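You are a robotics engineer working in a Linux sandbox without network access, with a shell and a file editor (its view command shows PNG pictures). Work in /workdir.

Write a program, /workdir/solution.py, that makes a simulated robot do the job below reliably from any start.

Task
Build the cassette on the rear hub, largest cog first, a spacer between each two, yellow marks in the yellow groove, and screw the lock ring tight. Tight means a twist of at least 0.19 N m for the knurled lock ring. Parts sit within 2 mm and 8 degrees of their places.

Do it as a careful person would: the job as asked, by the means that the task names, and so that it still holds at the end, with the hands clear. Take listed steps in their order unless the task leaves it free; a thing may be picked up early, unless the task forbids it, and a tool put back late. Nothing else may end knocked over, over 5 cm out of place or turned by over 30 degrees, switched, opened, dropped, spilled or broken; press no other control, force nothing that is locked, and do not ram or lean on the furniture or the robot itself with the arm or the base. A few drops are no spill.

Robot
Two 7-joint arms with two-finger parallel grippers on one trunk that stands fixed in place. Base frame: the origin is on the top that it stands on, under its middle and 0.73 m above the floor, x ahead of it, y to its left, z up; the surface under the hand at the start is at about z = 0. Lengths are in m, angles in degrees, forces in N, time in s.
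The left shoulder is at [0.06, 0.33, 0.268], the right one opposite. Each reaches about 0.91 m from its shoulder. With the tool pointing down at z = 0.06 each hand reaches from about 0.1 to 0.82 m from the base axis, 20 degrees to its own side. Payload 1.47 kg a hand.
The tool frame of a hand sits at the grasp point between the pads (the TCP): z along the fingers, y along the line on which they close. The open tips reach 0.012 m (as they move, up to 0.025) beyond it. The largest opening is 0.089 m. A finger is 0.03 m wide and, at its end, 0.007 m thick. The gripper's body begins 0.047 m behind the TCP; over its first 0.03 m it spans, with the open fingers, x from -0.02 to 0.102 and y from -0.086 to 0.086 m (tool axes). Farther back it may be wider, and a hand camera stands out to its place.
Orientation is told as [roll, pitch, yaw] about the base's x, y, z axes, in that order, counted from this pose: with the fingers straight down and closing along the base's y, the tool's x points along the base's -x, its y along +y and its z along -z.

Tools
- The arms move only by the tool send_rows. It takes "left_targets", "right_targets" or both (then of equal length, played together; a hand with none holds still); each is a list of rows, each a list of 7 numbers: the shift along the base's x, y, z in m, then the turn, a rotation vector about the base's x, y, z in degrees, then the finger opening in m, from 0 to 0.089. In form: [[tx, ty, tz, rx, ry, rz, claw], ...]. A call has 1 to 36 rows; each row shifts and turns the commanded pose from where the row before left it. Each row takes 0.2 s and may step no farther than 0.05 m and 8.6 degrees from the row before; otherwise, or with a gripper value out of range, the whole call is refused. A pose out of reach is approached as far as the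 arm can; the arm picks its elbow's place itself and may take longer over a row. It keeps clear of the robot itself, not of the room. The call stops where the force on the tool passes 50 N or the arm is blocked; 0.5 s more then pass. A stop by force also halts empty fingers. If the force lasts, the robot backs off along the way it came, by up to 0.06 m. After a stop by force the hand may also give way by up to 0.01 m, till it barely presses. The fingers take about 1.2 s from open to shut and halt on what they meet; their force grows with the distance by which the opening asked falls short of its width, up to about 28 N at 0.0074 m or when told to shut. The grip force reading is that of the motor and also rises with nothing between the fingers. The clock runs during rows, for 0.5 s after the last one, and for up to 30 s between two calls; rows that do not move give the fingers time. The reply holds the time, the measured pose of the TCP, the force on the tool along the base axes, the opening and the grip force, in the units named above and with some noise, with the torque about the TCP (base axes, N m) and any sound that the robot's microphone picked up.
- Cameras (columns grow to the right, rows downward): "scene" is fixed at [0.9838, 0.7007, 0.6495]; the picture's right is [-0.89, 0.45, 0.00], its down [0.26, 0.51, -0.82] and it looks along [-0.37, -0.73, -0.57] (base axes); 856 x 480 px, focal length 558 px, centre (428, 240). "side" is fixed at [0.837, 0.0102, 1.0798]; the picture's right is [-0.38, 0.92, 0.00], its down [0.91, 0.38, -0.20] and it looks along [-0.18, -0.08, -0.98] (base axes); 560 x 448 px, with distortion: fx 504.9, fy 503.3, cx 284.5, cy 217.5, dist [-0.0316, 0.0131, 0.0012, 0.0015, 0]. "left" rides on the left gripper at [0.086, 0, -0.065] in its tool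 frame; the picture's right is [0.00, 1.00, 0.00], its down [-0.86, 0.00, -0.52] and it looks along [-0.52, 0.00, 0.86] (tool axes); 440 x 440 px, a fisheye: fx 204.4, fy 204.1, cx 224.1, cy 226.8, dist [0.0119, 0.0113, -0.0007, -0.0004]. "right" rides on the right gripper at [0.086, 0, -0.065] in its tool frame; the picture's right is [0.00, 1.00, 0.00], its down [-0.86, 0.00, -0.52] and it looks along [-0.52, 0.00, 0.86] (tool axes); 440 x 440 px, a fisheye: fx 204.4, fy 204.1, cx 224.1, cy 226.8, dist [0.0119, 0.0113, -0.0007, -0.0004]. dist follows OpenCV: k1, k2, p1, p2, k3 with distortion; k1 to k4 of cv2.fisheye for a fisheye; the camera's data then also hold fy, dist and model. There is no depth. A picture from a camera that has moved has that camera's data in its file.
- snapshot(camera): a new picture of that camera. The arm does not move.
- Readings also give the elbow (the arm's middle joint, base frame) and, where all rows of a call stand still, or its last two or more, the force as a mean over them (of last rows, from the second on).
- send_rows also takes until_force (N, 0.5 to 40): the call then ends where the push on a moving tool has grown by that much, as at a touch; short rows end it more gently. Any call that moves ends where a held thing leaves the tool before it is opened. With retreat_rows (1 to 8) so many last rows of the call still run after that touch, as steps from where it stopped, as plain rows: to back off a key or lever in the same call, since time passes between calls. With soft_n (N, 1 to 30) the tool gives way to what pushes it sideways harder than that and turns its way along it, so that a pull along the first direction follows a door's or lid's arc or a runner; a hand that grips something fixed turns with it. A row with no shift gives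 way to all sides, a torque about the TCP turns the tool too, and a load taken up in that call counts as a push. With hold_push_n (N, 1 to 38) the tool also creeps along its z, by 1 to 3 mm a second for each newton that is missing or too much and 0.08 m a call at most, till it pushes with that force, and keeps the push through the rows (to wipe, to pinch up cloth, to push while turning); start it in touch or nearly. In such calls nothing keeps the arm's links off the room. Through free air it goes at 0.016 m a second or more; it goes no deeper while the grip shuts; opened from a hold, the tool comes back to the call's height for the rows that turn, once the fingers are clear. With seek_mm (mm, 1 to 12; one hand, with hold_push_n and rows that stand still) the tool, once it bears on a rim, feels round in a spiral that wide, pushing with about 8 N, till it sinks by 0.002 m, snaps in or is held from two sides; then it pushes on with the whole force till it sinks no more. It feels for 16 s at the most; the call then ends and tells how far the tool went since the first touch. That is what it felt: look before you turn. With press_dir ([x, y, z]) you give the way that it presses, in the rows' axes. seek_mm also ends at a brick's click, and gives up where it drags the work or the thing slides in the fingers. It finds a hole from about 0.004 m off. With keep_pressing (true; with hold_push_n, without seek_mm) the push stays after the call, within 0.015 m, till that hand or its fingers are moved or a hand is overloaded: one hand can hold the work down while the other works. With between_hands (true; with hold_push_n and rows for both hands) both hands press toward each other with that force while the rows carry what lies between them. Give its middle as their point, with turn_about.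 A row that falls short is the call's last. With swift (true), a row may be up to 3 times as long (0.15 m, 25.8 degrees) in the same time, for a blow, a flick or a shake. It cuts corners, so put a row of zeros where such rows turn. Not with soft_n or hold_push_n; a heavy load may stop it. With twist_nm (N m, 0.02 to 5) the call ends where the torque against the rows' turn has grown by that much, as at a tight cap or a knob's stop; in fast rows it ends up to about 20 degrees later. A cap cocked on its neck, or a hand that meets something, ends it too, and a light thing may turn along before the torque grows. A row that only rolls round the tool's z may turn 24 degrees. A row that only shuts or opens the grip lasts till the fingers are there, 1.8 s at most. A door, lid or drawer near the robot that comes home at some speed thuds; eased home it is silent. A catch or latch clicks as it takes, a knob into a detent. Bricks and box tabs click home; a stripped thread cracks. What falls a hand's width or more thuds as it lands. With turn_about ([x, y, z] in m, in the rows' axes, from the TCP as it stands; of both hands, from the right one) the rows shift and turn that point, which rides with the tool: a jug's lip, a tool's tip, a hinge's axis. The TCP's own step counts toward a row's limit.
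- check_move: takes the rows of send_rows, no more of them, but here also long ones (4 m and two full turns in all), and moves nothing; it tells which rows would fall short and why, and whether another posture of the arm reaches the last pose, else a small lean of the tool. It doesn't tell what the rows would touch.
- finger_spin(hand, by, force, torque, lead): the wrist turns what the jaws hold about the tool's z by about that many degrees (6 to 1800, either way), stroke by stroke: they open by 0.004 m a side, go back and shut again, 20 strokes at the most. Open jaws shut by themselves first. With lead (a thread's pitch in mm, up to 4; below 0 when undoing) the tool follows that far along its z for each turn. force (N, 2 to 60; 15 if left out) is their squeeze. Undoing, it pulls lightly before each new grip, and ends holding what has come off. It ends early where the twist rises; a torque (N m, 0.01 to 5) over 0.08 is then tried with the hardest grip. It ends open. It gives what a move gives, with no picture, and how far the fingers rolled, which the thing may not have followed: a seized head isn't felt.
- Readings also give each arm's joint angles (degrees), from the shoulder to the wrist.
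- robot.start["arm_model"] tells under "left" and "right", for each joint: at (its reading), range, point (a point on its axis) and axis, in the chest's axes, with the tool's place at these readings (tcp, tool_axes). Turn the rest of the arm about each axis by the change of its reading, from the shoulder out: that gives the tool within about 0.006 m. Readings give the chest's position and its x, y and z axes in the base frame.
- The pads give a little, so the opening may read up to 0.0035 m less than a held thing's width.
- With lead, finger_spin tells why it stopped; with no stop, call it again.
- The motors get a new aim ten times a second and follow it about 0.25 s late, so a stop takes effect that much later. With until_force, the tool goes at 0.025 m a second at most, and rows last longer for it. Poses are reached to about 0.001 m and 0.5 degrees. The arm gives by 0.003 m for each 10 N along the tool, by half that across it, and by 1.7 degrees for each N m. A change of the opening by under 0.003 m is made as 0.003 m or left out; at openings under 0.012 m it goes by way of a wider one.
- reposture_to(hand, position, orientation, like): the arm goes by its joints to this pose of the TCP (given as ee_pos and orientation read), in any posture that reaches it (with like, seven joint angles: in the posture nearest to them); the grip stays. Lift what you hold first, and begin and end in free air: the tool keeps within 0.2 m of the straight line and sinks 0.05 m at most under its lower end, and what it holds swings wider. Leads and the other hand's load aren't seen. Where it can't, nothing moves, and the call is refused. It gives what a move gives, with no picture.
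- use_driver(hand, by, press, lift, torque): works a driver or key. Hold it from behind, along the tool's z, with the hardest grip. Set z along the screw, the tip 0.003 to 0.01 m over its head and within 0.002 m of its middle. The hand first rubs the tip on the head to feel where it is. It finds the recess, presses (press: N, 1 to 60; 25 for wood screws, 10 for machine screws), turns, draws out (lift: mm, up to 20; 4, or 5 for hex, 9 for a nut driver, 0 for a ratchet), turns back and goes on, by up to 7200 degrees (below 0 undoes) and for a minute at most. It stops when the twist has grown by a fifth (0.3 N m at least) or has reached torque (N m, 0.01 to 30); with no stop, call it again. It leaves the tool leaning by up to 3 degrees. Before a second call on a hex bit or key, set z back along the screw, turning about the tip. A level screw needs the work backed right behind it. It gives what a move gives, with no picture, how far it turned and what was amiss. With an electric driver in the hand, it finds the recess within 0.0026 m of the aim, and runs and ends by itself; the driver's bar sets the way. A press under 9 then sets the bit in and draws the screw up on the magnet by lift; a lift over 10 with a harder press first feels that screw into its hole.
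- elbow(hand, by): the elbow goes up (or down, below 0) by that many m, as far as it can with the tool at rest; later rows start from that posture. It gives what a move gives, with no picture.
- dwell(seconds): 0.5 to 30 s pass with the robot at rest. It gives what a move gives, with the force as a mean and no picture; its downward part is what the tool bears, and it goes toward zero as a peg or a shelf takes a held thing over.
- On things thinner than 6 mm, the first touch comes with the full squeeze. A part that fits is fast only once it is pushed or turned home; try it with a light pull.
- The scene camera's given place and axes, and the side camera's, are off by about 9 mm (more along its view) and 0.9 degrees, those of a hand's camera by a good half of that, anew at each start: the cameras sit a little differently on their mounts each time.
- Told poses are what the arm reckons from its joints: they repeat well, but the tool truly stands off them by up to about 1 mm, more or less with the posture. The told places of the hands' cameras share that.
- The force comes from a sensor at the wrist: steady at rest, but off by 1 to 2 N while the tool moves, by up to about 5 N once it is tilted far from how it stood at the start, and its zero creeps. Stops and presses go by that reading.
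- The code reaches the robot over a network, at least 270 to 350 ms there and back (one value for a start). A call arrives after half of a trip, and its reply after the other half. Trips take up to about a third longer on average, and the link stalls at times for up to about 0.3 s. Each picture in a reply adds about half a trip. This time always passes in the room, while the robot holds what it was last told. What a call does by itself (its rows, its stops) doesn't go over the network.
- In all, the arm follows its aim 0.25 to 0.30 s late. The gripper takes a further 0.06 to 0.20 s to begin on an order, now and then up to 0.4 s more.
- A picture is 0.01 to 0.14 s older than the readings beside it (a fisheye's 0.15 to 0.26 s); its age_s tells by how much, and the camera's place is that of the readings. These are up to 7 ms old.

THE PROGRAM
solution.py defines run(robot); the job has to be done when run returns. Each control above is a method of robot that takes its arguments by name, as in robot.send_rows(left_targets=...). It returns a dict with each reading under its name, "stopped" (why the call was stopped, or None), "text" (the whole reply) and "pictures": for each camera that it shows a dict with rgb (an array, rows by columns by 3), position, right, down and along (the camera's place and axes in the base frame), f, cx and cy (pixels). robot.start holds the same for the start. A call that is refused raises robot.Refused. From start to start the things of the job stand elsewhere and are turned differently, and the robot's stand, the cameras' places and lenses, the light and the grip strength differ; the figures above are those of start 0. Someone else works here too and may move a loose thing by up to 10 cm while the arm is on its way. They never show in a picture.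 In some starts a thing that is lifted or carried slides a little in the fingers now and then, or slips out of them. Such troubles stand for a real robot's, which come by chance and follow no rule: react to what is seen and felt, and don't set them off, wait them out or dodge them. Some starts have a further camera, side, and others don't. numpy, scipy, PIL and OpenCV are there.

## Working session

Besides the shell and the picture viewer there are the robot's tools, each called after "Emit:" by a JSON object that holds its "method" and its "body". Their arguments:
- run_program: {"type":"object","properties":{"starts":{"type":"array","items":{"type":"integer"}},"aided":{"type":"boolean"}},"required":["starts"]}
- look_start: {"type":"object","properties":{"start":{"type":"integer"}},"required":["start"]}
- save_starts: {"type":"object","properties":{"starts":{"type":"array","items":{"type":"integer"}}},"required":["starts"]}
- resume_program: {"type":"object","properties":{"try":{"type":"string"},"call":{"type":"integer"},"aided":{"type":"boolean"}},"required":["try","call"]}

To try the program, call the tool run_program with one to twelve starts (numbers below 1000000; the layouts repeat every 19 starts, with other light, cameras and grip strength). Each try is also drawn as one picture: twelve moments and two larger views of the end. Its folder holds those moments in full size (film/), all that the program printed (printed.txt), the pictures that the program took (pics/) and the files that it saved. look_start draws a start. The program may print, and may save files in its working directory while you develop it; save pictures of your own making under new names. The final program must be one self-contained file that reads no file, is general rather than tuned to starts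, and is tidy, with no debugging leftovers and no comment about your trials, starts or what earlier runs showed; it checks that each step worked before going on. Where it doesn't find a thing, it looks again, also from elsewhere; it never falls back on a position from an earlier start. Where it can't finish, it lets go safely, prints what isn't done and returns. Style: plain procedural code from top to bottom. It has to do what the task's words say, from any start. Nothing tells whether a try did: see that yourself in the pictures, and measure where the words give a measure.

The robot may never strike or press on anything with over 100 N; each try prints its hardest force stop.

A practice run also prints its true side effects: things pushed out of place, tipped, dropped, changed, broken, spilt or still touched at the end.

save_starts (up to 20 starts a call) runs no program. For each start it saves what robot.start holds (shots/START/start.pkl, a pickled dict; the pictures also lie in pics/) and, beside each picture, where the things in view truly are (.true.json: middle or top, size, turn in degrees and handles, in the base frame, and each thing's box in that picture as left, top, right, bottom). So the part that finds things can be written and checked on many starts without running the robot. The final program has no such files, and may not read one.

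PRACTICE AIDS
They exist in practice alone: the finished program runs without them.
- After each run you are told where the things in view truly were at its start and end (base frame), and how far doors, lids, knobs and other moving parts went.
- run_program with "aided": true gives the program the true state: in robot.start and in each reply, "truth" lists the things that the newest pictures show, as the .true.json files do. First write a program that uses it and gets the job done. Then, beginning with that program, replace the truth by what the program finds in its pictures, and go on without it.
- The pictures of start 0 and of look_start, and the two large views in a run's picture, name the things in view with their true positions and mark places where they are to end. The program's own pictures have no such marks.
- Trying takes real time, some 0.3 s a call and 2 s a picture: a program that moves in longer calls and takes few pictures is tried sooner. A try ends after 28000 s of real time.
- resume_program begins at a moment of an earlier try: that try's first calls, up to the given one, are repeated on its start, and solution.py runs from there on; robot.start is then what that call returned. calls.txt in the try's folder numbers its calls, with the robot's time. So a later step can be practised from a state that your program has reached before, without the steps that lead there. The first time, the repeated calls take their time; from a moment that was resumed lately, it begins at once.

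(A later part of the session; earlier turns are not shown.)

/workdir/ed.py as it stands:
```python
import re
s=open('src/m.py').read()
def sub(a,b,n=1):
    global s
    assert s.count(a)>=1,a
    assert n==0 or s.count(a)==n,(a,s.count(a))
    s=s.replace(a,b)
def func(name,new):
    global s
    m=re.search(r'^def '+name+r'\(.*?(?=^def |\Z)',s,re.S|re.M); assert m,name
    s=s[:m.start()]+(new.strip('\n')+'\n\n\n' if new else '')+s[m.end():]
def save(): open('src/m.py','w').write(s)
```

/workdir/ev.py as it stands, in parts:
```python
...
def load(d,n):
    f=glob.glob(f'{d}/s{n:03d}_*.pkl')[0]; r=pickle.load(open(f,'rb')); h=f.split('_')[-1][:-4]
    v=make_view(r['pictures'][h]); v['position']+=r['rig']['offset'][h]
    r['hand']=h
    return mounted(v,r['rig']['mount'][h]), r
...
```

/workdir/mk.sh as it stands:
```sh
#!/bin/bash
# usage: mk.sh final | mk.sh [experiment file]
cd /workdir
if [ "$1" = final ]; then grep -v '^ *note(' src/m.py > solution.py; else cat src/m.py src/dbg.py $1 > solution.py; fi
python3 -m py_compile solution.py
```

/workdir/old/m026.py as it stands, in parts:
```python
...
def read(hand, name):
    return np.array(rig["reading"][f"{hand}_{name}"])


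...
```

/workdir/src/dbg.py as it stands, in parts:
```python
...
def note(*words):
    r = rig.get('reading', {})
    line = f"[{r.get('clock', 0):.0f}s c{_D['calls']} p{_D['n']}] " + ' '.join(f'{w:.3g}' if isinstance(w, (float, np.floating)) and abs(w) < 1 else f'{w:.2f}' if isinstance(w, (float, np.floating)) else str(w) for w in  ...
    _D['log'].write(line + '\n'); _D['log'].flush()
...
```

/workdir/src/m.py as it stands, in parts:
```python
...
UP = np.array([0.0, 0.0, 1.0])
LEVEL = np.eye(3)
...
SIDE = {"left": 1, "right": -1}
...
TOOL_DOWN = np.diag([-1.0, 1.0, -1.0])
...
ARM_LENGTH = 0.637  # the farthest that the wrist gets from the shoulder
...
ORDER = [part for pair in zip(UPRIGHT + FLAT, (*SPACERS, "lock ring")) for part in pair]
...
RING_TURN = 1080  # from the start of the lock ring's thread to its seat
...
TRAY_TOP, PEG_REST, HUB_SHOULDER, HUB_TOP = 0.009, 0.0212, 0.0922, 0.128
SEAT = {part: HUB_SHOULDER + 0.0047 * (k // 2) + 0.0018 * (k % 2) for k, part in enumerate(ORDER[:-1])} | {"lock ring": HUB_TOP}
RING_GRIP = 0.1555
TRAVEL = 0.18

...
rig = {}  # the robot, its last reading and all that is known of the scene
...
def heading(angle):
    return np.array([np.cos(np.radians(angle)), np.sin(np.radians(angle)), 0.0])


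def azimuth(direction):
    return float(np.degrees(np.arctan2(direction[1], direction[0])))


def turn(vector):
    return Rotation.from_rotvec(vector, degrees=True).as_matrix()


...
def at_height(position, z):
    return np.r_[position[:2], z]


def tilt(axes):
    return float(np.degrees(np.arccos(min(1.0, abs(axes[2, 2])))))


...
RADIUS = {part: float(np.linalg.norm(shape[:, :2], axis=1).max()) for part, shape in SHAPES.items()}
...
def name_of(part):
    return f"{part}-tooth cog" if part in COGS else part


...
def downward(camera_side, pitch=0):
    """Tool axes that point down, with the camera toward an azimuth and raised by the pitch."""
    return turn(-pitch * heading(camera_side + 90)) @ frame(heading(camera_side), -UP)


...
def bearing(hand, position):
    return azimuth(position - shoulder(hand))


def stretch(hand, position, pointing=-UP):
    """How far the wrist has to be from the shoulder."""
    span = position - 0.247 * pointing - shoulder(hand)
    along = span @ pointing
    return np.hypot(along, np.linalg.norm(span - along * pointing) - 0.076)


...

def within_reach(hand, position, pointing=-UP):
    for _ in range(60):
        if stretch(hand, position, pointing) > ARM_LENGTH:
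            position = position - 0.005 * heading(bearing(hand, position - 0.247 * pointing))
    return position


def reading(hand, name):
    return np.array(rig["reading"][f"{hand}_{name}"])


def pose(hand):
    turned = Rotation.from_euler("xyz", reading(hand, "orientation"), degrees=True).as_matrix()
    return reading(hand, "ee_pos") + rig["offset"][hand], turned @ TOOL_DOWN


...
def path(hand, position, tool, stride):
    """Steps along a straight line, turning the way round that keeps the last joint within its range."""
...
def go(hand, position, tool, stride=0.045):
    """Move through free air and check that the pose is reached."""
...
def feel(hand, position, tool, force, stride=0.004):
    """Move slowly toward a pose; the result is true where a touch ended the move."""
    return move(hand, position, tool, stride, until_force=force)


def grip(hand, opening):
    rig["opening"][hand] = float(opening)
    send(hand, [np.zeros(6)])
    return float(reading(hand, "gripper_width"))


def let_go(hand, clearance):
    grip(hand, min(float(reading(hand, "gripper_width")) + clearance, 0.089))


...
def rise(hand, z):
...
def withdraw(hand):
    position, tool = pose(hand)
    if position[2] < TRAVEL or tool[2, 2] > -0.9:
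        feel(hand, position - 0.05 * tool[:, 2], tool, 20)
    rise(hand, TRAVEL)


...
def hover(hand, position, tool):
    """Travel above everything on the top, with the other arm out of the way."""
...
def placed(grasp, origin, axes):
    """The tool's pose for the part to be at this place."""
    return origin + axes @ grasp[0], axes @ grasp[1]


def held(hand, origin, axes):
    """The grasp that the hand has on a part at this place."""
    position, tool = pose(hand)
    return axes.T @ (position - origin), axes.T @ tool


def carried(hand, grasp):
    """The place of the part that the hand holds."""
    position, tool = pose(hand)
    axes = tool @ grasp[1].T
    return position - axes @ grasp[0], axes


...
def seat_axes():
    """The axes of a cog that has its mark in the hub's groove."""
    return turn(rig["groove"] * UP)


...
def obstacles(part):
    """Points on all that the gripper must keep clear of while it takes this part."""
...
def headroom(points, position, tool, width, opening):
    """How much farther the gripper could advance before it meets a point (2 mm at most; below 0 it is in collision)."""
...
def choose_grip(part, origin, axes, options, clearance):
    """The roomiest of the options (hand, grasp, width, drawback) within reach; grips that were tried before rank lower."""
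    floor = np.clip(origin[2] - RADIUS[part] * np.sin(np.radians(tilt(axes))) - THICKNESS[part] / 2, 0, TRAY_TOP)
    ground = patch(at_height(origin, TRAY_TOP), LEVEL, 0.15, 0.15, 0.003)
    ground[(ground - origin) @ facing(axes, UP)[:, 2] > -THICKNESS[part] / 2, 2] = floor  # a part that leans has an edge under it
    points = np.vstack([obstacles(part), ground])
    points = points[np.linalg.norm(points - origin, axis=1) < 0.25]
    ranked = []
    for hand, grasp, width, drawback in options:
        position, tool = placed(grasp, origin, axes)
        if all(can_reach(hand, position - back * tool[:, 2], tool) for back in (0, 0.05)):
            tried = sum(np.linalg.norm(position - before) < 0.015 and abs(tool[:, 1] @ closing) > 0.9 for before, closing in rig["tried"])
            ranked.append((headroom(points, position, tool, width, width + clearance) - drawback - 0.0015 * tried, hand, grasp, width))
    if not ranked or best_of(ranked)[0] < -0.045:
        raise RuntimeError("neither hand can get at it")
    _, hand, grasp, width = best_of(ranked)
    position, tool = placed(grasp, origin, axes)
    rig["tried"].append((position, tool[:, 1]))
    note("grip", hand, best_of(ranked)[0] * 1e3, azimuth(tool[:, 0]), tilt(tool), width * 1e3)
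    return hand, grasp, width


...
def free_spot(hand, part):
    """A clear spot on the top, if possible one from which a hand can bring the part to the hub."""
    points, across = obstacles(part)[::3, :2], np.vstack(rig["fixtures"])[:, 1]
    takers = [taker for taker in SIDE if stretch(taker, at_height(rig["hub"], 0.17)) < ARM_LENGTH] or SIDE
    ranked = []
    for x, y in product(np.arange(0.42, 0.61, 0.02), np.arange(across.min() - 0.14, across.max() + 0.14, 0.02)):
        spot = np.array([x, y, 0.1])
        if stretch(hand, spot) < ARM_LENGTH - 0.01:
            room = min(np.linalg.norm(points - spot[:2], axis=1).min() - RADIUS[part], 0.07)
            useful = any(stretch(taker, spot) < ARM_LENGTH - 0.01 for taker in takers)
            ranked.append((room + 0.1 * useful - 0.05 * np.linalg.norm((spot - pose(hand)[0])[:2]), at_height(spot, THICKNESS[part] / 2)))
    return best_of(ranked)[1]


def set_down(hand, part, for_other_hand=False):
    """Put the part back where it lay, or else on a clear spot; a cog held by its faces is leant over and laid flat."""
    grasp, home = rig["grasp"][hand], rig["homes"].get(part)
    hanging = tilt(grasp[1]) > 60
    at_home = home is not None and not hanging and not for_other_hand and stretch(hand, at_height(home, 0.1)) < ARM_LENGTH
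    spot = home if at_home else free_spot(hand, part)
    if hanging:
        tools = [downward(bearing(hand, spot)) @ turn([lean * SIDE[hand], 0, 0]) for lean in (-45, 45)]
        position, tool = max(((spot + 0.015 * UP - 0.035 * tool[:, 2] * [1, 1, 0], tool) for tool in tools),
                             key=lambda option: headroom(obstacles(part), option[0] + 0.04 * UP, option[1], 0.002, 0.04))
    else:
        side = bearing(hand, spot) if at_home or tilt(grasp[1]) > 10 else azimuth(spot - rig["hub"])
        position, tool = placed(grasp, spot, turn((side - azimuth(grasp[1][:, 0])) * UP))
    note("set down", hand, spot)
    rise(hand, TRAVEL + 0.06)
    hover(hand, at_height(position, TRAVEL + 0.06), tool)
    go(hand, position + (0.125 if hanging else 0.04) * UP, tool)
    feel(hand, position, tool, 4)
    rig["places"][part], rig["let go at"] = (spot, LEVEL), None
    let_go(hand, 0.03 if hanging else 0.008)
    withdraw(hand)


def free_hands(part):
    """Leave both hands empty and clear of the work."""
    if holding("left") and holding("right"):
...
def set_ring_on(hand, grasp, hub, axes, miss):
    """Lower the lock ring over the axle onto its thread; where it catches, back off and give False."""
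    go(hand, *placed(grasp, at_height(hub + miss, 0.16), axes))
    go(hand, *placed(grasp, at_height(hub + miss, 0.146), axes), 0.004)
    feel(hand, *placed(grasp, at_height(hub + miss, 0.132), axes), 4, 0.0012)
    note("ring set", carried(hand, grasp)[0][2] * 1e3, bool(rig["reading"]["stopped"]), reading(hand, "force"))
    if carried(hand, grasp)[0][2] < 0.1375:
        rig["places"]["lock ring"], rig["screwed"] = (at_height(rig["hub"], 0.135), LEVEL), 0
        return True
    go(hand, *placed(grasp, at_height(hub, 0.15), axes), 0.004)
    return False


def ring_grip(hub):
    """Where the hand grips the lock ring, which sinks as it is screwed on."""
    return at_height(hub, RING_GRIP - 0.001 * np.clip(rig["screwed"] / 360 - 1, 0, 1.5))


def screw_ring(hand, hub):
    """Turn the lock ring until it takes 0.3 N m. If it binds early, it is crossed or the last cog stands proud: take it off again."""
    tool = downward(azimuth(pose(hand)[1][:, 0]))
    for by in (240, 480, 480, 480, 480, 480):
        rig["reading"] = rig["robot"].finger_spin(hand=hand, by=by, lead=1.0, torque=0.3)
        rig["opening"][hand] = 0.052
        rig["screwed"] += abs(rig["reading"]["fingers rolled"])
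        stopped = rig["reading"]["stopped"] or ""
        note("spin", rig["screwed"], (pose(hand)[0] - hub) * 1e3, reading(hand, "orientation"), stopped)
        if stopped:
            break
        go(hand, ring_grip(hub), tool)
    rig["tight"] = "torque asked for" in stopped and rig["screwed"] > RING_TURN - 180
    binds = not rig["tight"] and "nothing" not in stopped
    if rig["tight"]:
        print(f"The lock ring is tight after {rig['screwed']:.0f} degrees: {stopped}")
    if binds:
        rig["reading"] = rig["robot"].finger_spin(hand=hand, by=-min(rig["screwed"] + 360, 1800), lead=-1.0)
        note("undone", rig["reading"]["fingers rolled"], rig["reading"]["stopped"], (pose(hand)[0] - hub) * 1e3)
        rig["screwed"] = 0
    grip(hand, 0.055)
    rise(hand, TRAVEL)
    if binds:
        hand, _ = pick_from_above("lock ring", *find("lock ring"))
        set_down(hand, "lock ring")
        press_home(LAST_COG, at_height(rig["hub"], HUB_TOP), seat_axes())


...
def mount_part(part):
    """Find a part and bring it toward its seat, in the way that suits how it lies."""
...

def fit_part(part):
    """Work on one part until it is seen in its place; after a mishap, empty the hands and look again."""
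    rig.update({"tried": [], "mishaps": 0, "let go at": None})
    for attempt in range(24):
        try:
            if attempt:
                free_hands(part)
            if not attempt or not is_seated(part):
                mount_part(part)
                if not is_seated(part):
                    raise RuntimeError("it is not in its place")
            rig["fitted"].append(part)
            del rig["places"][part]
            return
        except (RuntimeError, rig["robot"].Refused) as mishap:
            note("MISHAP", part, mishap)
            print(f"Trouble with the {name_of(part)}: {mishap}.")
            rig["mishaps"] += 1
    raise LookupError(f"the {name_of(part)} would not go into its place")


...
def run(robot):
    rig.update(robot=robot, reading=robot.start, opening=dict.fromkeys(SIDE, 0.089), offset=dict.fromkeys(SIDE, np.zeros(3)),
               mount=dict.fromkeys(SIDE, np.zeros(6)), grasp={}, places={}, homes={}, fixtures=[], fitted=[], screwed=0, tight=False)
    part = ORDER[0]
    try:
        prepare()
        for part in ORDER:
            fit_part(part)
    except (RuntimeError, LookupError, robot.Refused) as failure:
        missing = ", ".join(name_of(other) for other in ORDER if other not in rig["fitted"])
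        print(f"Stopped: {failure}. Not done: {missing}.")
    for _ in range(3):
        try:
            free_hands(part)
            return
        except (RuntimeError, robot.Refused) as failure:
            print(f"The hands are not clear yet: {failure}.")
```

```bash
cd /workdir && python3 - <<'E'
from ed import *
sub('''def within_reach(''','''def strain(hand, position, tool):
    """By how much the arm is stretched beyond comfort; its upper part then sinks toward the things in front of the robot."""
    return max(0.0, stretch(hand, position, tool[:, 2]) - ARM_LENGTH + 0.03)


def within_reach(''')
sub('''            ranked.append((headroom(points, position, tool, width, width + clearance) - drawback - 0.0015 * tried, hand, grasp, width))
''','''            drawback += 0.0015 * tried + 0.1 * strain(hand, position, tool)
            ranked.append((headroom(points, position, tool, width, width + clearance) - drawback, hand, grasp, width))
''')
sub('''        if stretch(hand, spot) < ARM_LENGTH - 0.01:
            room''','''        if not strain(hand, spot, TOOL_DOWN):
            room''')
func('set_down','''
def set_down(hand, part, for_other_hand=False):
    """Put the part back where it lay, or else on a clear spot; a cog held by its faces is leant over and laid flat."""
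    grasp, home = rig["grasp"][hand], rig["homes"].get(part)
    hanging = tilt(grasp[1]) > 60
    at_home = home is not None and not hanging and not for_other_hand and stretch(hand, at_height(home, 0.1)) < ARM_LENGTH
    spot = home if at_home else free_spot(hand, part)
    if hanging:
        tools = [downward(bearing(hand, spot)) @ turn([lean * SIDE[hand], 0, 0]) for lean in (-45, 45)]
        options = [(spot + 0.015 * UP - 0.035 * tool[:, 2] * [1, 1, 0], tool) for tool in tools]
    else:
        sides = bearing(hand, spot) + np.array([0, 45, -45, 90, -90, 135, -135])
        options = [placed(grasp, spot, turn((side - azimuth(grasp[1][:, 0])) * UP)) for side in sides]
    points, width, margin = obstacles(part), float(reading(hand, "gripper_width")), 0.04 if hanging else 0.01
    position, tool = max(options, key=lambda option: headroom(points, option[0] + margin * UP, option[1], width, width + margin)
                         - strain(hand, *option))
    note("set down", hand, spot, azimuth(tool[:, 0]), stretch(hand, position, tool[:, 2]))
    rise(hand, TRAVEL + 0.06)
    hover(hand, at_height(position, TRAVEL + 0.06), tool)
    go(hand, position + (0.125 if hanging else 0.04) * UP, tool)
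    feel(hand, position, tool, 4)
    rig["places"][part], rig["let go at"] = (spot, LEVEL), None
    let_go(hand, 0.03 if hanging else 0.008)
    withdraw(hand)
''')
save()
E
python3 - <<'E'
import sys,pickle,numpy as np
sys.path.insert(0,'/workdir/src')
import m
from m import *
m.note=lambda *a: print(*a)
import glob
for d in ['031_start7','031_start104','029_start106','025_start50','026_start61']:
    rig.clear(); rig.update(pickle.load(open(f'/workdir/runs/{d}/rig.pkl','rb')))
    rig['reading']={'left_ee_pos':[0.55,0.1,0.2],'right_ee_pos':[0.55,0,0.2],'left_orientation':[0,0,0],'right_orientation':[0,0,0]}
    for h in SIDE:
        for part in ('spacer 7',28):
            s=free_spot(h,part); print(d,h,part,s.round(2),rig['hub'].round(2),round(np.linalg.norm(obstacles(part)[:,:2]-s[:2],axis=1).min()-RADIUS[part],3),[round(stretch(t,at_height(s,0.1)),3) for t in SIDE])
E
```

```text
031_start7 left spacer 7 [0.6  0.01 0.  ] [ 0.42 -0.02  0.  ] 0.077 [np.float64(0.556), np.float64(0.569)]
031_start7 left 28 [0.54 0.43 0.  ] [ 0.42 -0.02  0.  ] 0.074 [np.float64(0.422), np.float64(0.829)]
031_start7 right spacer 7 [ 0.58 -0.01  0.  ] [ 0.42 -0.02  0.  ] 0.068 [np.float64(0.55), np.float64(0.542)]
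031_start7 right 28 [ 0.58 -0.49  0.  ] [ 0.42 -0.02  0.  ] 0.075 [np.float64(0.896), np.float64(0.474)]
031_start104 left spacer 7 [0.46 0.43 0.  ] [0.6  0.08 0.  ] 0.071 [np.float64(0.346), np.float64(0.789)]
031_start104 left 28 [0.44 0.47 0.  ] [0.6  0.08 0.  ] 0.078 [np.float64(0.339), np.float64(0.816)]
031_start104 right spacer 7 [ 0.42 -0.33  0.  ] [0.6  0.08 0.  ] 0.075 [np.float64(0.678), np.float64(0.295)]
031_start104 right 28 [ 0.42 -0.37  0.  ] [0.6  0.08 0.  ] 0.07 [np.float64(0.713), np.float64(0.297)]
029_start106 left spacer 7 [0.48 0.31 0.  ] [ 0.56 -0.01  0.  ] 0.068 [np.float64(0.354), np.float64(0.693)]
029_start106 left 28 [0.44 0.37 0.  ] [ 0.56 -0.01  0.  ] 0.078 [np.float64(0.316), np.float64(0.723)]
029_start106 right spacer 7 [ 0.42 -0.41  0.  ] [ 0.56 -0.01  0.  ] 0.075 [np.float64(0.753), np.float64(0.304)]
029_start106 right 28 [ 0.42 -0.45  0.  ] [ 0.56 -0.01  0.  ] 0.073 [np.float64(0.789), np.float64(0.314)]
025_start50 left spacer 7 [ 0.6  -0.02  0.  ] [ 0.45 -0.03  0.  ] 0.065 [np.float64(0.575), np.float64(0.551)]
025_start50 left 28 [0.6  0.44 0.  ] [ 0.45 -0.03  0.  ] 0.066 [np.float64(0.481), np.float64(0.865)]
025_start50 right spacer 7 [ 0.6  -0.02  0.  ] [ 0.45 -0.03  0.  ] 0.065 [np.float64(0.575), np.float64(0.551)]
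025_start50 right 28 [ 0.46 -0.48  0.  ] [ 0.45 -0.03  0.  ] 0.069 [np.float64(0.834), np.float64(0.361)]
026_start61 left spacer 7 [0.5  0.33 0.  ] [0.61 0.07 0.  ] 0.075 [np.float64(0.372), np.float64(0.72)]
026_start61 left 28 [0.46 0.45 0.  ] [0.61 0.07 0.  ] 0.078 [np.float64(0.35), np.float64(0.803)]
026_start61 right spacer 7 [ 0.48 -0.01  0.  ] [0.61 0.07 0.  ] 0.057 [np.float64(0.472), np.float64(0.458)]
026_start61 right 28 [ 0.6  -0.41  0.  ] [0.61 0.07 0.  ] 0.069 [np.float64(0.845), np.float64(0.477)]
```

```bash
cd /workdir && cat > e_last.py <<'E'
_rnd = _rd.Random(int(_tm.time() * 1000) + 7)
_slide_on, _press_home, _is_seated, _S = slide_on, press_home, is_seated, dict(first=True, skip=_rnd.random() < 0.6)
def slide_on(hand, part, grasp, hub, axes, release, miss):
    if part == 12 and _S["first"]:
        _S["first"] = False
        miss = _rnd.uniform(0.001, 0.002) * heading(_rnd.uniform(0, 360)); axes = axes @ turn(_rnd.uniform(-3, 3) * UP)
        note("INJECT miss", miss * 1e3, _S["skip"])
    return _slide_on(hand, part, grasp, hub, axes, release, miss)
def press_home(teeth, origin, axes):
    if teeth == 12 and _S["skip"]: return
    _press_home(teeth, origin, axes)
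def is_seated(part):
    got = _is_seated(part)
    if part == 12 and _S["skip"]:
        _S["skip"] = False; note("INJECT forced", got); return True
    return got
E
./mk.sh e_last.py
```

```text
(no output)
```

Emit:
{"method": "run_program", "body": {"starts": [104,105,111,50,45], "aided": true}}

```text
start 104: the program ran to its end; ended at 1338 s after 584 calls; force stops 0; side effects: none; picture: runs/032_start104/film.png
truly, at the start (base frame, m): rear hub middle [0.598, 0.083, 0.068], turned 64.0 degrees; twenty eight tooth cog middle [0.489, -0.219, 0.067], turned -94.0 degrees; twenty four tooth cog middle [0.541, -0.223, 0.059], turned -94.0 degrees; twenty one tooth cog middle [0.697, -0.234, 0.053], turned -94.0 degrees; eighteen tooth cog middle [0.593, -0.226, 0.047], turned -94.0 degrees; sixteen tooth cog middle [0.645, -0.23, 0.043], turned -94.0 degrees; fourteen tooth cog middle [0.51, -0.09, 0.022], turned 121.0 degrees; thirteen tooth cog middle [0.694, -0.103, 0.022], turned 36.0 degrees; twelve tooth cog middle [0.602, -0.097, 0.022], turned 156.0 degrees; cassette spacer middle [0.68, 0.22, 0.023], turned 90.0 degrees; cassette spacer middle [0.68, 0.3, 0.023], turned 90.0 degrees; cassette spacer middle [0.68, 0.38, 0.023], turned 90.0 degrees; cassette spacer middle [0.6, 0.22, 0.023], turned 90.0 degrees; cassette spacer middle [0.6, 0.3, 0.023], turned 90.0 degrees; cassette spacer middle [0.6, 0.38, 0.023], turned 90.0 degrees; cassette spacer middle [0.52, 0.22, 0.023], turned 90.0 degrees
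truly, at the end (base frame, m): rear hub middle [0.598, 0.083, 0.068], turned 64.0 degrees; twenty eight tooth cog middle [0.598, 0.083, 0.093], turned 64.0 degrees; twenty four tooth cog middle [0.598, 0.083, 0.098], turned 63.0 degrees; twenty one tooth cog middle [0.598, 0.083, 0.103], turned 65.0 degrees; eighteen tooth cog middle [0.598, 0.083, 0.107], turned 64.0 degrees; sixteen tooth cog middle [0.598, 0.083, 0.112], turned 65.0 degrees; fourteen tooth cog middle [0.598, 0.083, 0.116], turned 64.0 degrees; thirteen tooth cog middle [0.598, 0.083, 0.121], turned 64.0 degrees; twelve tooth cog middle [0.598, 0.083, 0.126], turned 64.0 degrees; cassette spacer middle [0.598, 0.083, 0.095], turned 1.0 degrees; cassette spacer middle [0.598, 0.083, 0.114], turned 88.0 degrees; cassette spacer middle [0.598, 0.083, 0.124], turned 89.0 degrees; cassette spacer middle [0.598, 0.082, 0.105], turned -89.0 degrees; cassette spacer middle [0.598, 0.083, 0.109], turned 89.0 degrees; cassette spacer middle [0.598, 0.083, 0.119], turned 90.0 degrees; cassette spacer middle [0.598, 0.083, 0.1], turned -91.0 degrees
The lock ring is tight after 1070 degrees: the twist at the wrist rose to the torque asked for

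start 105: the program ran to its end; ended at 1320 s after 586 calls; force stops 0; side effects: none; picture: runs/032_start105/film.png
truly, at the start (base frame, m): rear hub middle [0.549, 0.095, 0.068], turned -86.0 degrees; twenty eight tooth cog middle [0.497, -0.209, 0.067], turned -90.0 degrees; twenty four tooth cog middle [0.549, -0.209, 0.059], turned -90.0 degrees; twenty one tooth cog middle [0.705, -0.21, 0.053], turned -90.0 degrees; eighteen tooth cog middle [0.601, -0.209, 0.047], turned -90.0 degrees; sixteen tooth cog middle [0.653, -0.21, 0.043], turned -90.0 degrees; fourteen tooth cog middle [0.51, -0.079, 0.022], turned 125.0 degrees; thirteen tooth cog middle [0.694, -0.08, 0.022], turned 40.0 degrees; twelve tooth cog middle [0.602, -0.079, 0.022], turned 160.0 degrees; cassette spacer middle [0.685, 0.256, 0.023], turned 96.0 degrees; cassette spacer middle [0.677, 0.335, 0.023], turned 96.0 degrees; cassette spacer middle [0.669, 0.415, 0.023], turned 96.0 degrees; cassette spacer middle [0.605, 0.248, 0.023], turned 96.0 degrees; cassette spacer middle [0.597, 0.328, 0.023], turned 96.0 degrees; cassette spacer middle [0.59, 0.407, 0.023], turned 96.0 degrees; cassette spacer middle [0.525, 0.24, 0.023], turned 96.0 degrees
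truly, at the end (base frame, m): rear hub middle [0.549, 0.095, 0.068], turned -86.0 degrees; twenty eight tooth cog middle [0.549, 0.095, 0.093], turned -85.0 degrees; twenty four tooth cog middle [0.549, 0.095, 0.098], turned -86.0 degrees; twenty one tooth cog middle [0.549, 0.095, 0.103], turned -87.0 degrees; eighteen tooth cog middle [0.549, 0.095, 0.107], turned -86.0 degrees; sixteen tooth cog middle [0.549, 0.095, 0.112], turned -86.0 degrees; fourteen tooth cog middle [0.549, 0.095, 0.116], turned -87.0 degrees; thirteen tooth cog middle [0.549, 0.095, 0.121], turned -86.0 degrees; twelve tooth cog middle [0.549, 0.095, 0.126], turned -87.0 degrees; cassette spacer middle [0.549, 0.094, 0.105], turned 88.0 degrees; cassette spacer middle [0.549, 0.095, 0.114], turned 88.0 degrees; cassette spacer middle [0.55, 0.095, 0.124], turned 86.0 degrees; cassette spacer middle [0.549, 0.094, 0.1], turned -4.0 degrees; cassette spacer middle [0.549, 0.095, 0.109], turned 85.0 degrees; cassette spacer middle [0.549, 0.095, 0.119], turned 87.0 degrees; cassette spacer middle [0.549, 0.094, 0.095], turned 8.0 degrees
The lock ring is tight after 1078 degrees: the twist at the wrist rose to the torque asked for

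start 111: the program ran to its end; ended at 1647 s after 688 calls; force stops 0; side effects: none; picture: runs/032_start111/film.png
truly, at the start (base frame, m): rear hub middle [0.553, -0.028, 0.068], turned 102.0 degrees; twenty eight tooth cog middle [0.481, -0.317, 0.067], turned -93.0 degrees; twenty four tooth cog middle [0.532, -0.32, 0.059], turned -93.0 degrees; twenty one tooth cog middle [0.688, -0.328, 0.053], turned -93.0 degrees; eighteen tooth cog middle [0.584, -0.323, 0.047], turned -93.0 degrees; sixteen tooth cog middle [0.636, -0.325, 0.043], turned -93.0 degrees; fourteen tooth cog middle [0.5, -0.187, 0.022], turned 122.0 degrees; thirteen tooth cog middle [0.684, -0.198, 0.022], turned 37.0 degrees; twelve tooth cog middle [0.592, -0.193, 0.022], turned 157.0 degrees; cassette spacer middle [0.646, 0.117, 0.023], turned 87.0 degrees; cassette spacer middle [0.65, 0.197, 0.023], turned 87.0 degrees; cassette spacer middle [0.654, 0.277, 0.023], turned 87.0 degrees; cassette spacer middle [0.566, 0.122, 0.023], turned 87.0 degrees; cassette spacer middle [0.57, 0.202, 0.023], turned 87.0 degrees; cassette spacer middle [0.574, 0.281, 0.023], turned 87.0 degrees; cassette spacer middle [0.486, 0.126, 0.023], turned 87.0 degrees
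truly, at the end (base frame, m): rear hub middle [0.553, -0.028, 0.068], turned 102.0 degrees; twenty eight tooth cog middle [0.553, -0.028, 0.093], turned 101.0 degrees; twenty four tooth cog middle [0.553, -0.028, 0.098], turned -79.0 degrees; twenty one tooth cog middle [0.553, -0.028, 0.103], turned 101.0 degrees; eighteen tooth cog middle [0.553, -0.028, 0.107], turned 102.0 degrees; sixteen tooth cog middle [0.553, -0.029, 0.112], turned 101.0 degrees; fourteen tooth cog middle [0.553, -0.028, 0.116], turned 101.0 degrees; thirteen tooth cog middle [0.553, -0.028, 0.121], turned 102.0 degrees; twelve tooth cog middle [0.553, -0.028, 0.126], turned 102.0 degrees; cassette spacer middle [0.553, -0.029, 0.095], turned -8.0 degrees; cassette spacer middle [0.553, -0.028, 0.109], turned 9.0 degrees; cassette spacer middle [0.553, -0.029, 0.119], turned 10.0 degrees; cassette spacer middle [0.553, -0.028, 0.1], turned 10.0 degrees; cassette spacer middle [0.553, -0.029, 0.114], turned 8.0 degrees; cassette spacer middle [0.553, -0.028, 0.124], turned 10.0 degrees; cassette spacer middle [0.553, -0.029, 0.105], turned -3.0 degrees
Trouble with the 24-tooth cog: the part slipped out of the right hand.
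Trouble with the 24-tooth cog: it is not in its place.
Trouble with the 24-tooth cog: the part slipped out of the right hand.
Trouble with the 13-tooth cog: the part slipped out of the right hand.
The lock ring is tight after 1162 degrees: the twist at the wrist rose to the torque asked for

start 50: the program ran to its end; ended at 2253 s after 966 calls; force stops 0; side effects: none; picture: runs/032_start50/film.png
truly, at the start (base frame, m): rear hub middle [0.445, -0.03, 0.068], turned 79.0 degrees; twenty eight tooth cog middle [0.386, -0.316, 0.067], turned -93.0 degrees; twenty four tooth cog middle [0.438, -0.319, 0.059], turned -93.0 degrees; twenty one tooth cog middle [0.594, -0.326, 0.053], turned -93.0 degrees; eighteen tooth cog middle [0.49, -0.321, 0.047], turned -93.0 degrees; sixteen tooth cog middle [0.542, -0.324, 0.043], turned -93.0 degrees; fourteen tooth cog middle [0.404, -0.187, 0.022], turned 122.0 degrees; thirteen tooth cog middle [0.588, -0.196, 0.022], turned 37.0 degrees; twelve tooth cog middle [0.496, -0.191, 0.022], turned 157.0 degrees; cassette spacer middle [0.554, 0.139, 0.023], turned 83.0 degrees; cassette spacer middle [0.563, 0.218, 0.023], turned 83.0 degrees; cassette spacer middle [0.573, 0.298, 0.023], turned 83.0 degrees; cassette spacer middle [0.474, 0.149, 0.023], turned 83.0 degrees; cassette spacer middle [0.484, 0.228, 0.023], turned 83.0 degrees; cassette spacer middle [0.494, 0.307, 0.023], turned 83.0 degrees; cassette spacer middle [0.395, 0.158, 0.023], turned 83.0 degrees
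truly, at the end (base frame, m): rear hub middle [0.381, -0.055, 0.068], turned 86.0 degrees; twenty eight tooth cog middle [0.381, -0.054, 0.093], turned 87.0 degrees; twenty four tooth cog middle [0.381, -0.054, 0.098], turned 86.0 degrees; twenty one tooth cog middle [0.381, -0.055, 0.103], turned 84.0 degrees; eighteen tooth cog middle [0.381, -0.055, 0.107], turned 85.0 degrees; sixteen tooth cog middle [0.381, -0.055, 0.112], turned 85.0 degrees; fourteen tooth cog middle [0.381, -0.055, 0.116], turned 85.0 degrees; thirteen tooth cog middle [0.381, -0.055, 0.121], turned 85.0 degrees; twelve tooth cog middle [0.384, -0.044, 0.127], turned 4.0 degrees; cassette spacer middle [0.381, -0.055, 0.095], turned 11.0 degrees; cassette spacer middle [0.381, -0.055, 0.109], turned 11.0 degrees; cassette spacer middle [0.381, -0.054, 0.119], turned 9.0 degrees; cassette spacer middle [0.381, -0.055, 0.1], turned 11.0 degrees; cassette spacer middle [0.381, -0.054, 0.114], turned 11.0 degrees; cassette spacer middle [0.381, -0.055, 0.124], turned 10.0 degrees; cassette spacer middle [0.381, -0.055, 0.105], turned 10.0 degrees
Trouble with the lock ring: it is not in its place.
Trouble with the lock ring: the part does not come free.
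Trouble with the lock ring: the part does not come free.
Trouble with the lock ring: the part does not come free.
Trouble with the lock ring: the part does not come free.
Trouble with the lock ring: the part does not come free.
Trouble with the lock ring: the part does not come free.
Trouble with the lock ring: the part does not come free.
Trouble with the lock ring: the part does not come free.
Trouble with the lock ring: the part does not come free.
Trouble with the lock ring: the part does not come free.
Trouble with the lock ring: the part does not come free.
Trouble with the lock ring: the part does not come free.
Trouble with the lock ring: the part does not come free.
Trouble with the lock ring: the part does not come free.
Trouble with the lock ring: the part does not come free.
Trouble with the lock ring: the part does not come free.
Trouble with the lock ring: the part does not come free.
Trouble with the lock ring: the part does not come free.
Trouble with the lock ring: the part does not come free.
Trouble with the lock ring: the part does not come free.
Trouble with the lock ring: the part does not come free.
Trouble with the lock ring: the part does not come free.
Trouble with the lock ring: the part does not come free.
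Stopped: the lock ring would not go into its place. Not done: lock ring.

start 45: the program ran to its end; ended at 1281 s after 545 calls; force stops 0; side effects: none; picture: runs/032_start45/film.png
truly, at the start (base frame, m): rear hub middle [0.424, -0.016, 0.068], turned 82.0 degrees; twenty eight tooth cog middle [0.385, -0.3, 0.067], turned -93.0 degrees; twenty four tooth cog middle [0.436, -0.303, 0.059], turned -93.0 degrees; twenty one tooth cog middle [0.592, -0.311, 0.053], turned -93.0 degrees; eighteen tooth cog middle [0.488, -0.305, 0.047], turned -93.0 degrees; sixteen tooth cog middle [0.54, -0.308, 0.043], turned -93.0 degrees; fourteen tooth cog middle [0.403, -0.171, 0.022], turned 122.0 degrees; thirteen tooth cog middle [0.587, -0.18, 0.022], turned 37.0 degrees; twelve tooth cog middle [0.495, -0.176, 0.022], turned 157.0 degrees; cassette spacer middle [0.551, 0.122, 0.023], turned 87.0 degrees; cassette spacer middle [0.556, 0.202, 0.023], turned 87.0 degrees; cassette spacer middle [0.561, 0.282, 0.023], turned 87.0 degrees; cassette spacer middle [0.472, 0.127, 0.023], turned 87.0 degrees; cassette spacer middle [0.476, 0.207, 0.023], turned 87.0 degrees; cassette spacer middle [0.481, 0.287, 0.023], turned 87.0 degrees; cassette spacer middle [0.392, 0.132, 0.023], turned 87.0 degrees
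truly, at the end (base frame, m): rear hub middle [0.424, -0.016, 0.068], turned 82.0 degrees; twenty eight tooth cog middle [0.424, -0.015, 0.093], turned 83.0 degrees; twenty four tooth cog middle [0.424, -0.016, 0.098], turned 83.0 degrees; twenty one tooth cog middle [0.424, -0.015, 0.103], turned 83.0 degrees; eighteen tooth cog middle [0.424, -0.015, 0.107], turned 82.0 degrees; sixteen tooth cog middle [0.424, -0.015, 0.112], turned 82.0 degrees; fourteen tooth cog middle [0.424, -0.015, 0.116], turned 83.0 degrees; thirteen tooth cog middle [0.424, -0.015, 0.121], turned 83.0 degrees; twelve tooth cog middle [0.424, -0.015, 0.126], turned 83.0 degrees; cassette spacer middle [0.424, -0.016, 0.095], turned 8.0 degrees; cassette spacer middle [0.424, -0.015, 0.109], turned 4.0 degrees; cassette spacer middle [0.424, -0.015, 0.119], turned 8.0 degrees; cassette spacer middle [0.424, -0.016, 0.1], turned 10.0 degrees; cassette spacer middle [0.424, -0.015, 0.114], turned 9.0 degrees; cassette spacer middle [0.424, -0.015, 0.124], turned 7.0 degrees; cassette spacer middle [0.424, -0.016, 0.105], turned -3.0 degrees
The lock ring is tight after 1060 degrees: the twist at the wrist rose to the torque asked for
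```

```bash
cd /workdir && for s in 104 105 111 45; do echo == $s; grep -E "INJECT|press|wiggled|seated 12|undone|spin " runs/032_start$s/log.txt | cut -c1-130 | tail -9; done; echo == 50; grep -A48 "INJECT miss" runs/032_start50/log.txt | cut -c1-200
```

```text
== 104
[1128s c521 p102] INJECT miss [1.01 0.87 0.  ] True
[1160s c535 p104] seated 12 0.853 [ 0.    0.09 -0.11] 0.155 0.365
[1160s c535 p104] INJECT forced True
[1255s c576 p111] spin 240.00 [  0.52   0.77 157.  ] [ 0.3 -0.1 29.7] 
[1289s c578 p111] spin 720.00 [  0.72   0.37 154.2 ] [  0.3   0.  -30.1] 
[1331s c580 p111] spin 1070.00 [  0.32   0.77 153.3 ] [  0.3  -0.1 149.9] the twist at the wrist rose to the torque asked for
== 105
[1108s c522 p102] INJECT miss [1.87 0.04 0.  ] True
[1137s c536 p104] seated 12 0.8 [-0.22  0.01  0.24] 0.406 -0.508
[1137s c536 p104] INJECT forced True
[1228s c578 p111] spin 240.00 [ -0.81  -0.55 157.1 ] [-0.3 -0.1 29.9] 
[1271s c580 p111] spin 720.00 [ -1.31  -0.95 153.8 ] [ -0.4   0.6 150. ] 
[1312s c582 p111] spin 1078.00 [ -0.91  -0.55 153.5 ] [  0.5   0.1 148.7] the twist at the wrist rose to the torque asked for
== 111
[1407s c618 p121] INJECT miss [ 0.24 -1.    0.  ] True
[1485s c653 p126] seated 12 0.847 [-0.1  -1.7   2.13] 0.5 0.646
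[1485s c653 p126] INJECT forced False
[1558s c680 p131] spin 240.00 [ -0.31  -1.29 160.  ] [ 0.2 -0.1 29.6] 
[1592s c682 p131] spin 720.00 [ -0.91  -1.39 152.6 ] [  0.6   0.  -30.4] 
[1638s c684 p131] spin 1162.00 [ -0.41  -1.19 151.9 ] [ 0.  -0.4 16.7] the twist at the wrist rose to the torque asked for
== 45
[1115s c510 p100] INJECT miss [0.98 0.25 0.  ] True
[1130s c517 p101] seated 12 0.869 [-0.07  0.19  0.4 ] 0.419 0.589
[1130s c517 p101] INJECT forced True
[1191s c537 p105] spin 240.00 [ -0.4  -0.4 157.3] [-0.2 -0.1 29.9] 
[1234s c539 p105] spin 720.00 [ -0.7  -0.1 155.3] [  0.5  -0.3 149.7] 
[1274s c541 p105] spin 1060.00 [ -0.4  -0.5 154.7] [ 0.4  0.2 85.9] the twist at the wrist rose to the torque asked for
== 50
[1055s c503 p99] INJECT miss [-1.79 -0.69  0.  ] True
[1065s c506 p99] lower 125.00 126.75 False [ 0.1 -0.1  2.1]
[1070s c510 p100] hub 0.914 [ 0.16 -0.42  0.  ]
[1070s c510 p100] seated 12 0.726 [-1.81 -0.33  1.43] 0.171 -0.789
[1070s c510 p100] INJECT forced False
[1080s c516 p102] find lock ring 0.94 [ 0.73 -1.14  1.29] 0.674
[1080s c516 p102] grip left 1.33 -0.00113 0.674 39.40
[1083s c517 p102] elbow 0.561 [  6.1 -20.8   2.8 144.    0.3  56.2   8.5]
[1089s c519 p103] before grip 0.848 [-0.74 -0.16  0.02] 
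[1093s c520 p103] moved in -0.339 False
[1095s c521 p103] closed left 0.0398 [-0.1  0.1  0.9]
[1098s c522 p103] weight 0.5
[1100s c523 p103] weight 0.3
[1104s c526 p104] hub 0.914 [ 0.39  1.05 -0.  ]
[1104s c526 p104] in hand 0.718 [-0.45 -0.38 -0.13] [-0.26 -1.49  0.  ]
[1104s c526 p104] release -0.843 126.00
[1111s c529 p104] ring set 135.74 True [-0.3  0.3  0.6]
[1129s c530 p104] spin 240.00 [ -0.21  -0.46 157.1 ] [ 0.1  0.2 29.9] 
[1170s c532 p104] spin 630.00 [ -1.01  -0.46 154.4 ] [ -0.6  -0.7 100.3] the twist at the wrist rose to the torque asked for
[1231s c533 p104] undone -731.00 it has come off its thread and is still held [ -0.51  -0.96 161.4 ]
[1241s c539 p106] find lock ring 0.704 [-0.63  0.32  0.76] 1.16
[1241s c539 p106] grip right 1.07 40.01 1.16 39.40
[1252s c543 p106] elbow 0.557 [ 11.2   4.   27.7 116.6  -3.1  58.8   0.4]
[1258s c545 p106] moved in -1.49 False
[1259s c546 p106] closed right 0.0398 [ 0.8 -2.6  0.9]
[1261s c547 p106] weight 0.2
[1264s c548 p106] weight 0.5
[1264s c548 p106] set down right [0.41 0.28 0.01] -74.84 0.625
[1283s c557 p107] hub 0.966 [-0.32 -0.08  0.  ]
[1283s c557 p107] to press 0.46 [ -0.85   1.62 128.76] [-0.85  1.62  0.76]
[1289s c559 p107] press 0 -2.94
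[1296s c560 p107] wiggled -3.44 [-2.  -0.2  5.8]
[1297s c561 p107] pressed -3.54 [-1.8 -0.3  7.4]
[1298s c562 p107] MISHAP lock ring it is not in its place
[1310s c568 p109] find lock ring 0.892 [-0.68  0.22  2.28] 0.562
[1310s c568 p109] grip left 1.41 -40.00 0.562 39.40
[1313s c569 p109] elbow 0.559 [ -7.2 -22.   14.6 144.7   6.9  56.1 -37.4]
[1320s c571 p110] before grip 0.768 [ 0.12 -0.24 -0.04] 
[1324s c572 p110] moved in 0.434 False
[1325s c573 p110] closed left 0.0402 [-0.1 -0.2  1.1]
[1328s c574 p110] weight 0.4
[1330s c575 p110] weight 0.3
[1334s c578 p111] hub 0.867 [-0.09  0.53 -0.  ]
[1334s c578 p111] in hand 0.703 [ 0.31 -0.3   0.16] [-0.12 -0.76 -0.  ]
[1334s c578 p111] release -1.21 126.00
[1341s c581 p111] ring set 136.58 True [-0.1 -0.3  1.1]
[1360s c582 p111] spin 240.00 [ -0.22  -0.34 157.3 ] [ 0.3  0.  30.1] 
[1402s c584 p111] spin 648.00 [ -0.02  -0.54 155.4 ] [ 0.4  0.1 84.4] the twist at the wrist rose to the torque asked for
[1464s c585 p111] undone -751.00 None [ -0.12  -0.04 157.5 ]
```

```bash
cd /workdir && python3 - <<'E'
from ed import *
func('screw_ring','''
def unscrew_ring(hand):
    """Take off a lock ring that binds early. It may be the last cog that stands proud, so that one is to be fitted anew."""
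    for _ in range(4):
        rig["reading"] = rig["robot"].finger_spin(hand=hand, by=-720, lead=-1.0)
        note("undone", rig["reading"]["fingers rolled"], rig["reading"]["stopped"], (pose(hand)[0] - rig["hub"]) * 1e3)
        if "come off" in (rig["reading"]["stopped"] or ""):
            rig["opening"][hand], rig["screwed"] = 0, 0
            rig["grasp"][hand] = held(hand, pose(hand)[0] - (RING_GRIP - RING_START) * UP, LEVEL)
            rig["places"][rig["fitted"].pop()] = (at_height(rig["hub"], HUB_TOP), seat_axes())
            return
    raise LookupError("the lock ring neither goes home nor comes off again")


def screw_ring(hand, hub):
    """Turn the lock ring until it takes 0.3 N m; it counts as tight only if it has gone all the way by then."""
    tool = downward(azimuth(pose(hand)[1][:, 0]))
    for by in (240, 480, 480, 480, 480, 480):
        rig["reading"] = rig["robot"].finger_spin(hand=hand, by=by, lead=1.0, torque=0.3)
        rig["opening"][hand] = 0.052
        rig["screwed"] += abs(rig["reading"]["fingers rolled"])
        stopped = rig["reading"]["stopped"] or ""
        note("spin", rig["screwed"], (pose(hand)[0] - hub) * 1e3, reading(hand, "orientation"), stopped)
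        if stopped:
            break
        go(hand, ring_grip(hub), tool)
    rig["tight"] = "torque asked for" in stopped and rig["screwed"] > RING_TURN - 180
    if rig["tight"]:
        print(f"The lock ring is tight after {rig['screwed']:.0f} degrees: {stopped}")
    elif "nothing" not in stopped:
        unscrew_ring(hand)
        raise RuntimeError("it does not run down its thread")
    grip(hand, 0.055)
    rise(hand, TRAVEL)
''')
sub('''RING_GRIP = 0.1555
''','''RING_START, RING_GRIP = 0.135, 0.1555  # of the lock ring at the start of its thread, and of the TCP that grips it there
''')
sub('''(at_height(rig["hub"], 0.135), LEVEL), 0''','''(at_height(rig["hub"], RING_START), LEVEL), 0''')
sub('''    feel(hand, *placed(grasp, at_height(hub + miss, 0.132), axes), 4, 0.0012)''','''    feel(hand, *placed(grasp, at_height(hub + miss, RING_START - 0.003), axes), 4, 0.0012)''')
sub('''    if carried(hand, grasp)[0][2] < 0.1375:''','''    if carried(hand, grasp)[0][2] < RING_START + 0.0025:''')
func('fit_part','''
def next_part():
    return ORDER[len(rig["fitted"])]


def fit_part(part):
    """Work on one part until it is seen in its place; after a mishap, empty the hands and look again."""
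    rig.update({"tried": [], "mishaps": 0, "let go at": None})
    troubles = []
    while len(troubles) < 24 and all(troubles.count(trouble) < 12 for trouble in troubles):
        try:
            if troubles:
                free_hands(part)
            if next_part() != part:
                return
            if not troubles or not is_seated(part):
                mount_part(part)
                if not is_seated(part):
                    raise RuntimeError("it is not in its place yet")
            rig["fitted"].append(part)
            del rig["places"][part]
            return
        except (RuntimeError, rig["robot"].Refused) as mishap:
            note("MISHAP", part, mishap)
            print(f"Trouble with the {name_of(part)}: {mishap}.")
            troubles.append(str(mishap))
            rig["mishaps"] += 1
    raise LookupError(f"the {name_of(part)} would not go into its place")
''')
sub('''        for part in ORDER:
            fit_part(part)
    except''','''        for _ in range(len(ORDER) + 6):
            part = next_part()
            fit_part(part)
            if rig["tight"]:
                break
        else:
            raise LookupError("the lock ring binds again and again")
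    except''')
save()
s=open('e_last.py').read()
s=s.replace('''        _S["first"] = False
        miss = _rnd.uniform(0.001, 0.002)''','''        miss = _rnd.uniform(0.001, 0.002)''').replace('''    return _slide_on(hand, part, grasp, hub, axes, release, miss)''','''    got = _slide_on(hand, part, grasp, hub, axes, release + 0.001 * (part == 12 and _S["first"]), miss)
    if got and part == 12: _S["first"] = False
    return got''').replace("< 0.6","< 0.5")
open('e_last.py','w').write(s)
E
sed -n '/^def run/,$p' src/m.py; ./mk.sh e_last.py; python3 names.py solution.py | head -3
```

```text
def run(robot):
    rig.update(robot=robot, reading=robot.start, opening=dict.fromkeys(SIDE, 0.089), offset=dict.fromkeys(SIDE, np.zeros(3)),
               mount=dict.fromkeys(SIDE, np.zeros(6)), grasp={}, places={}, homes={}, fixtures=[], fitted=[], screwed=0, tight=False)
    part = ORDER[0]
    try:
        prepare()
        for _ in range(len(ORDER) + 6):
            part = next_part()
            fit_part(part)
            if rig["tight"]:
                break
        else:
            raise LookupError("the lock ring binds again and again")
    except (RuntimeError, LookupError, robot.Refused) as failure:
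        missing = ", ".join(name_of(other) for other in ORDER if other not in rig["fitted"])
        print(f"Stopped: {failure}. Not done: {missing}.")
    for _ in range(3):
        try:
            free_hands(part)
            return
        except (RuntimeError, robot.Refused) as failure:
            print(f"The hands are not clear yet: {failure}.")
undefined set()
unused set()
unused local genexpr .0
```

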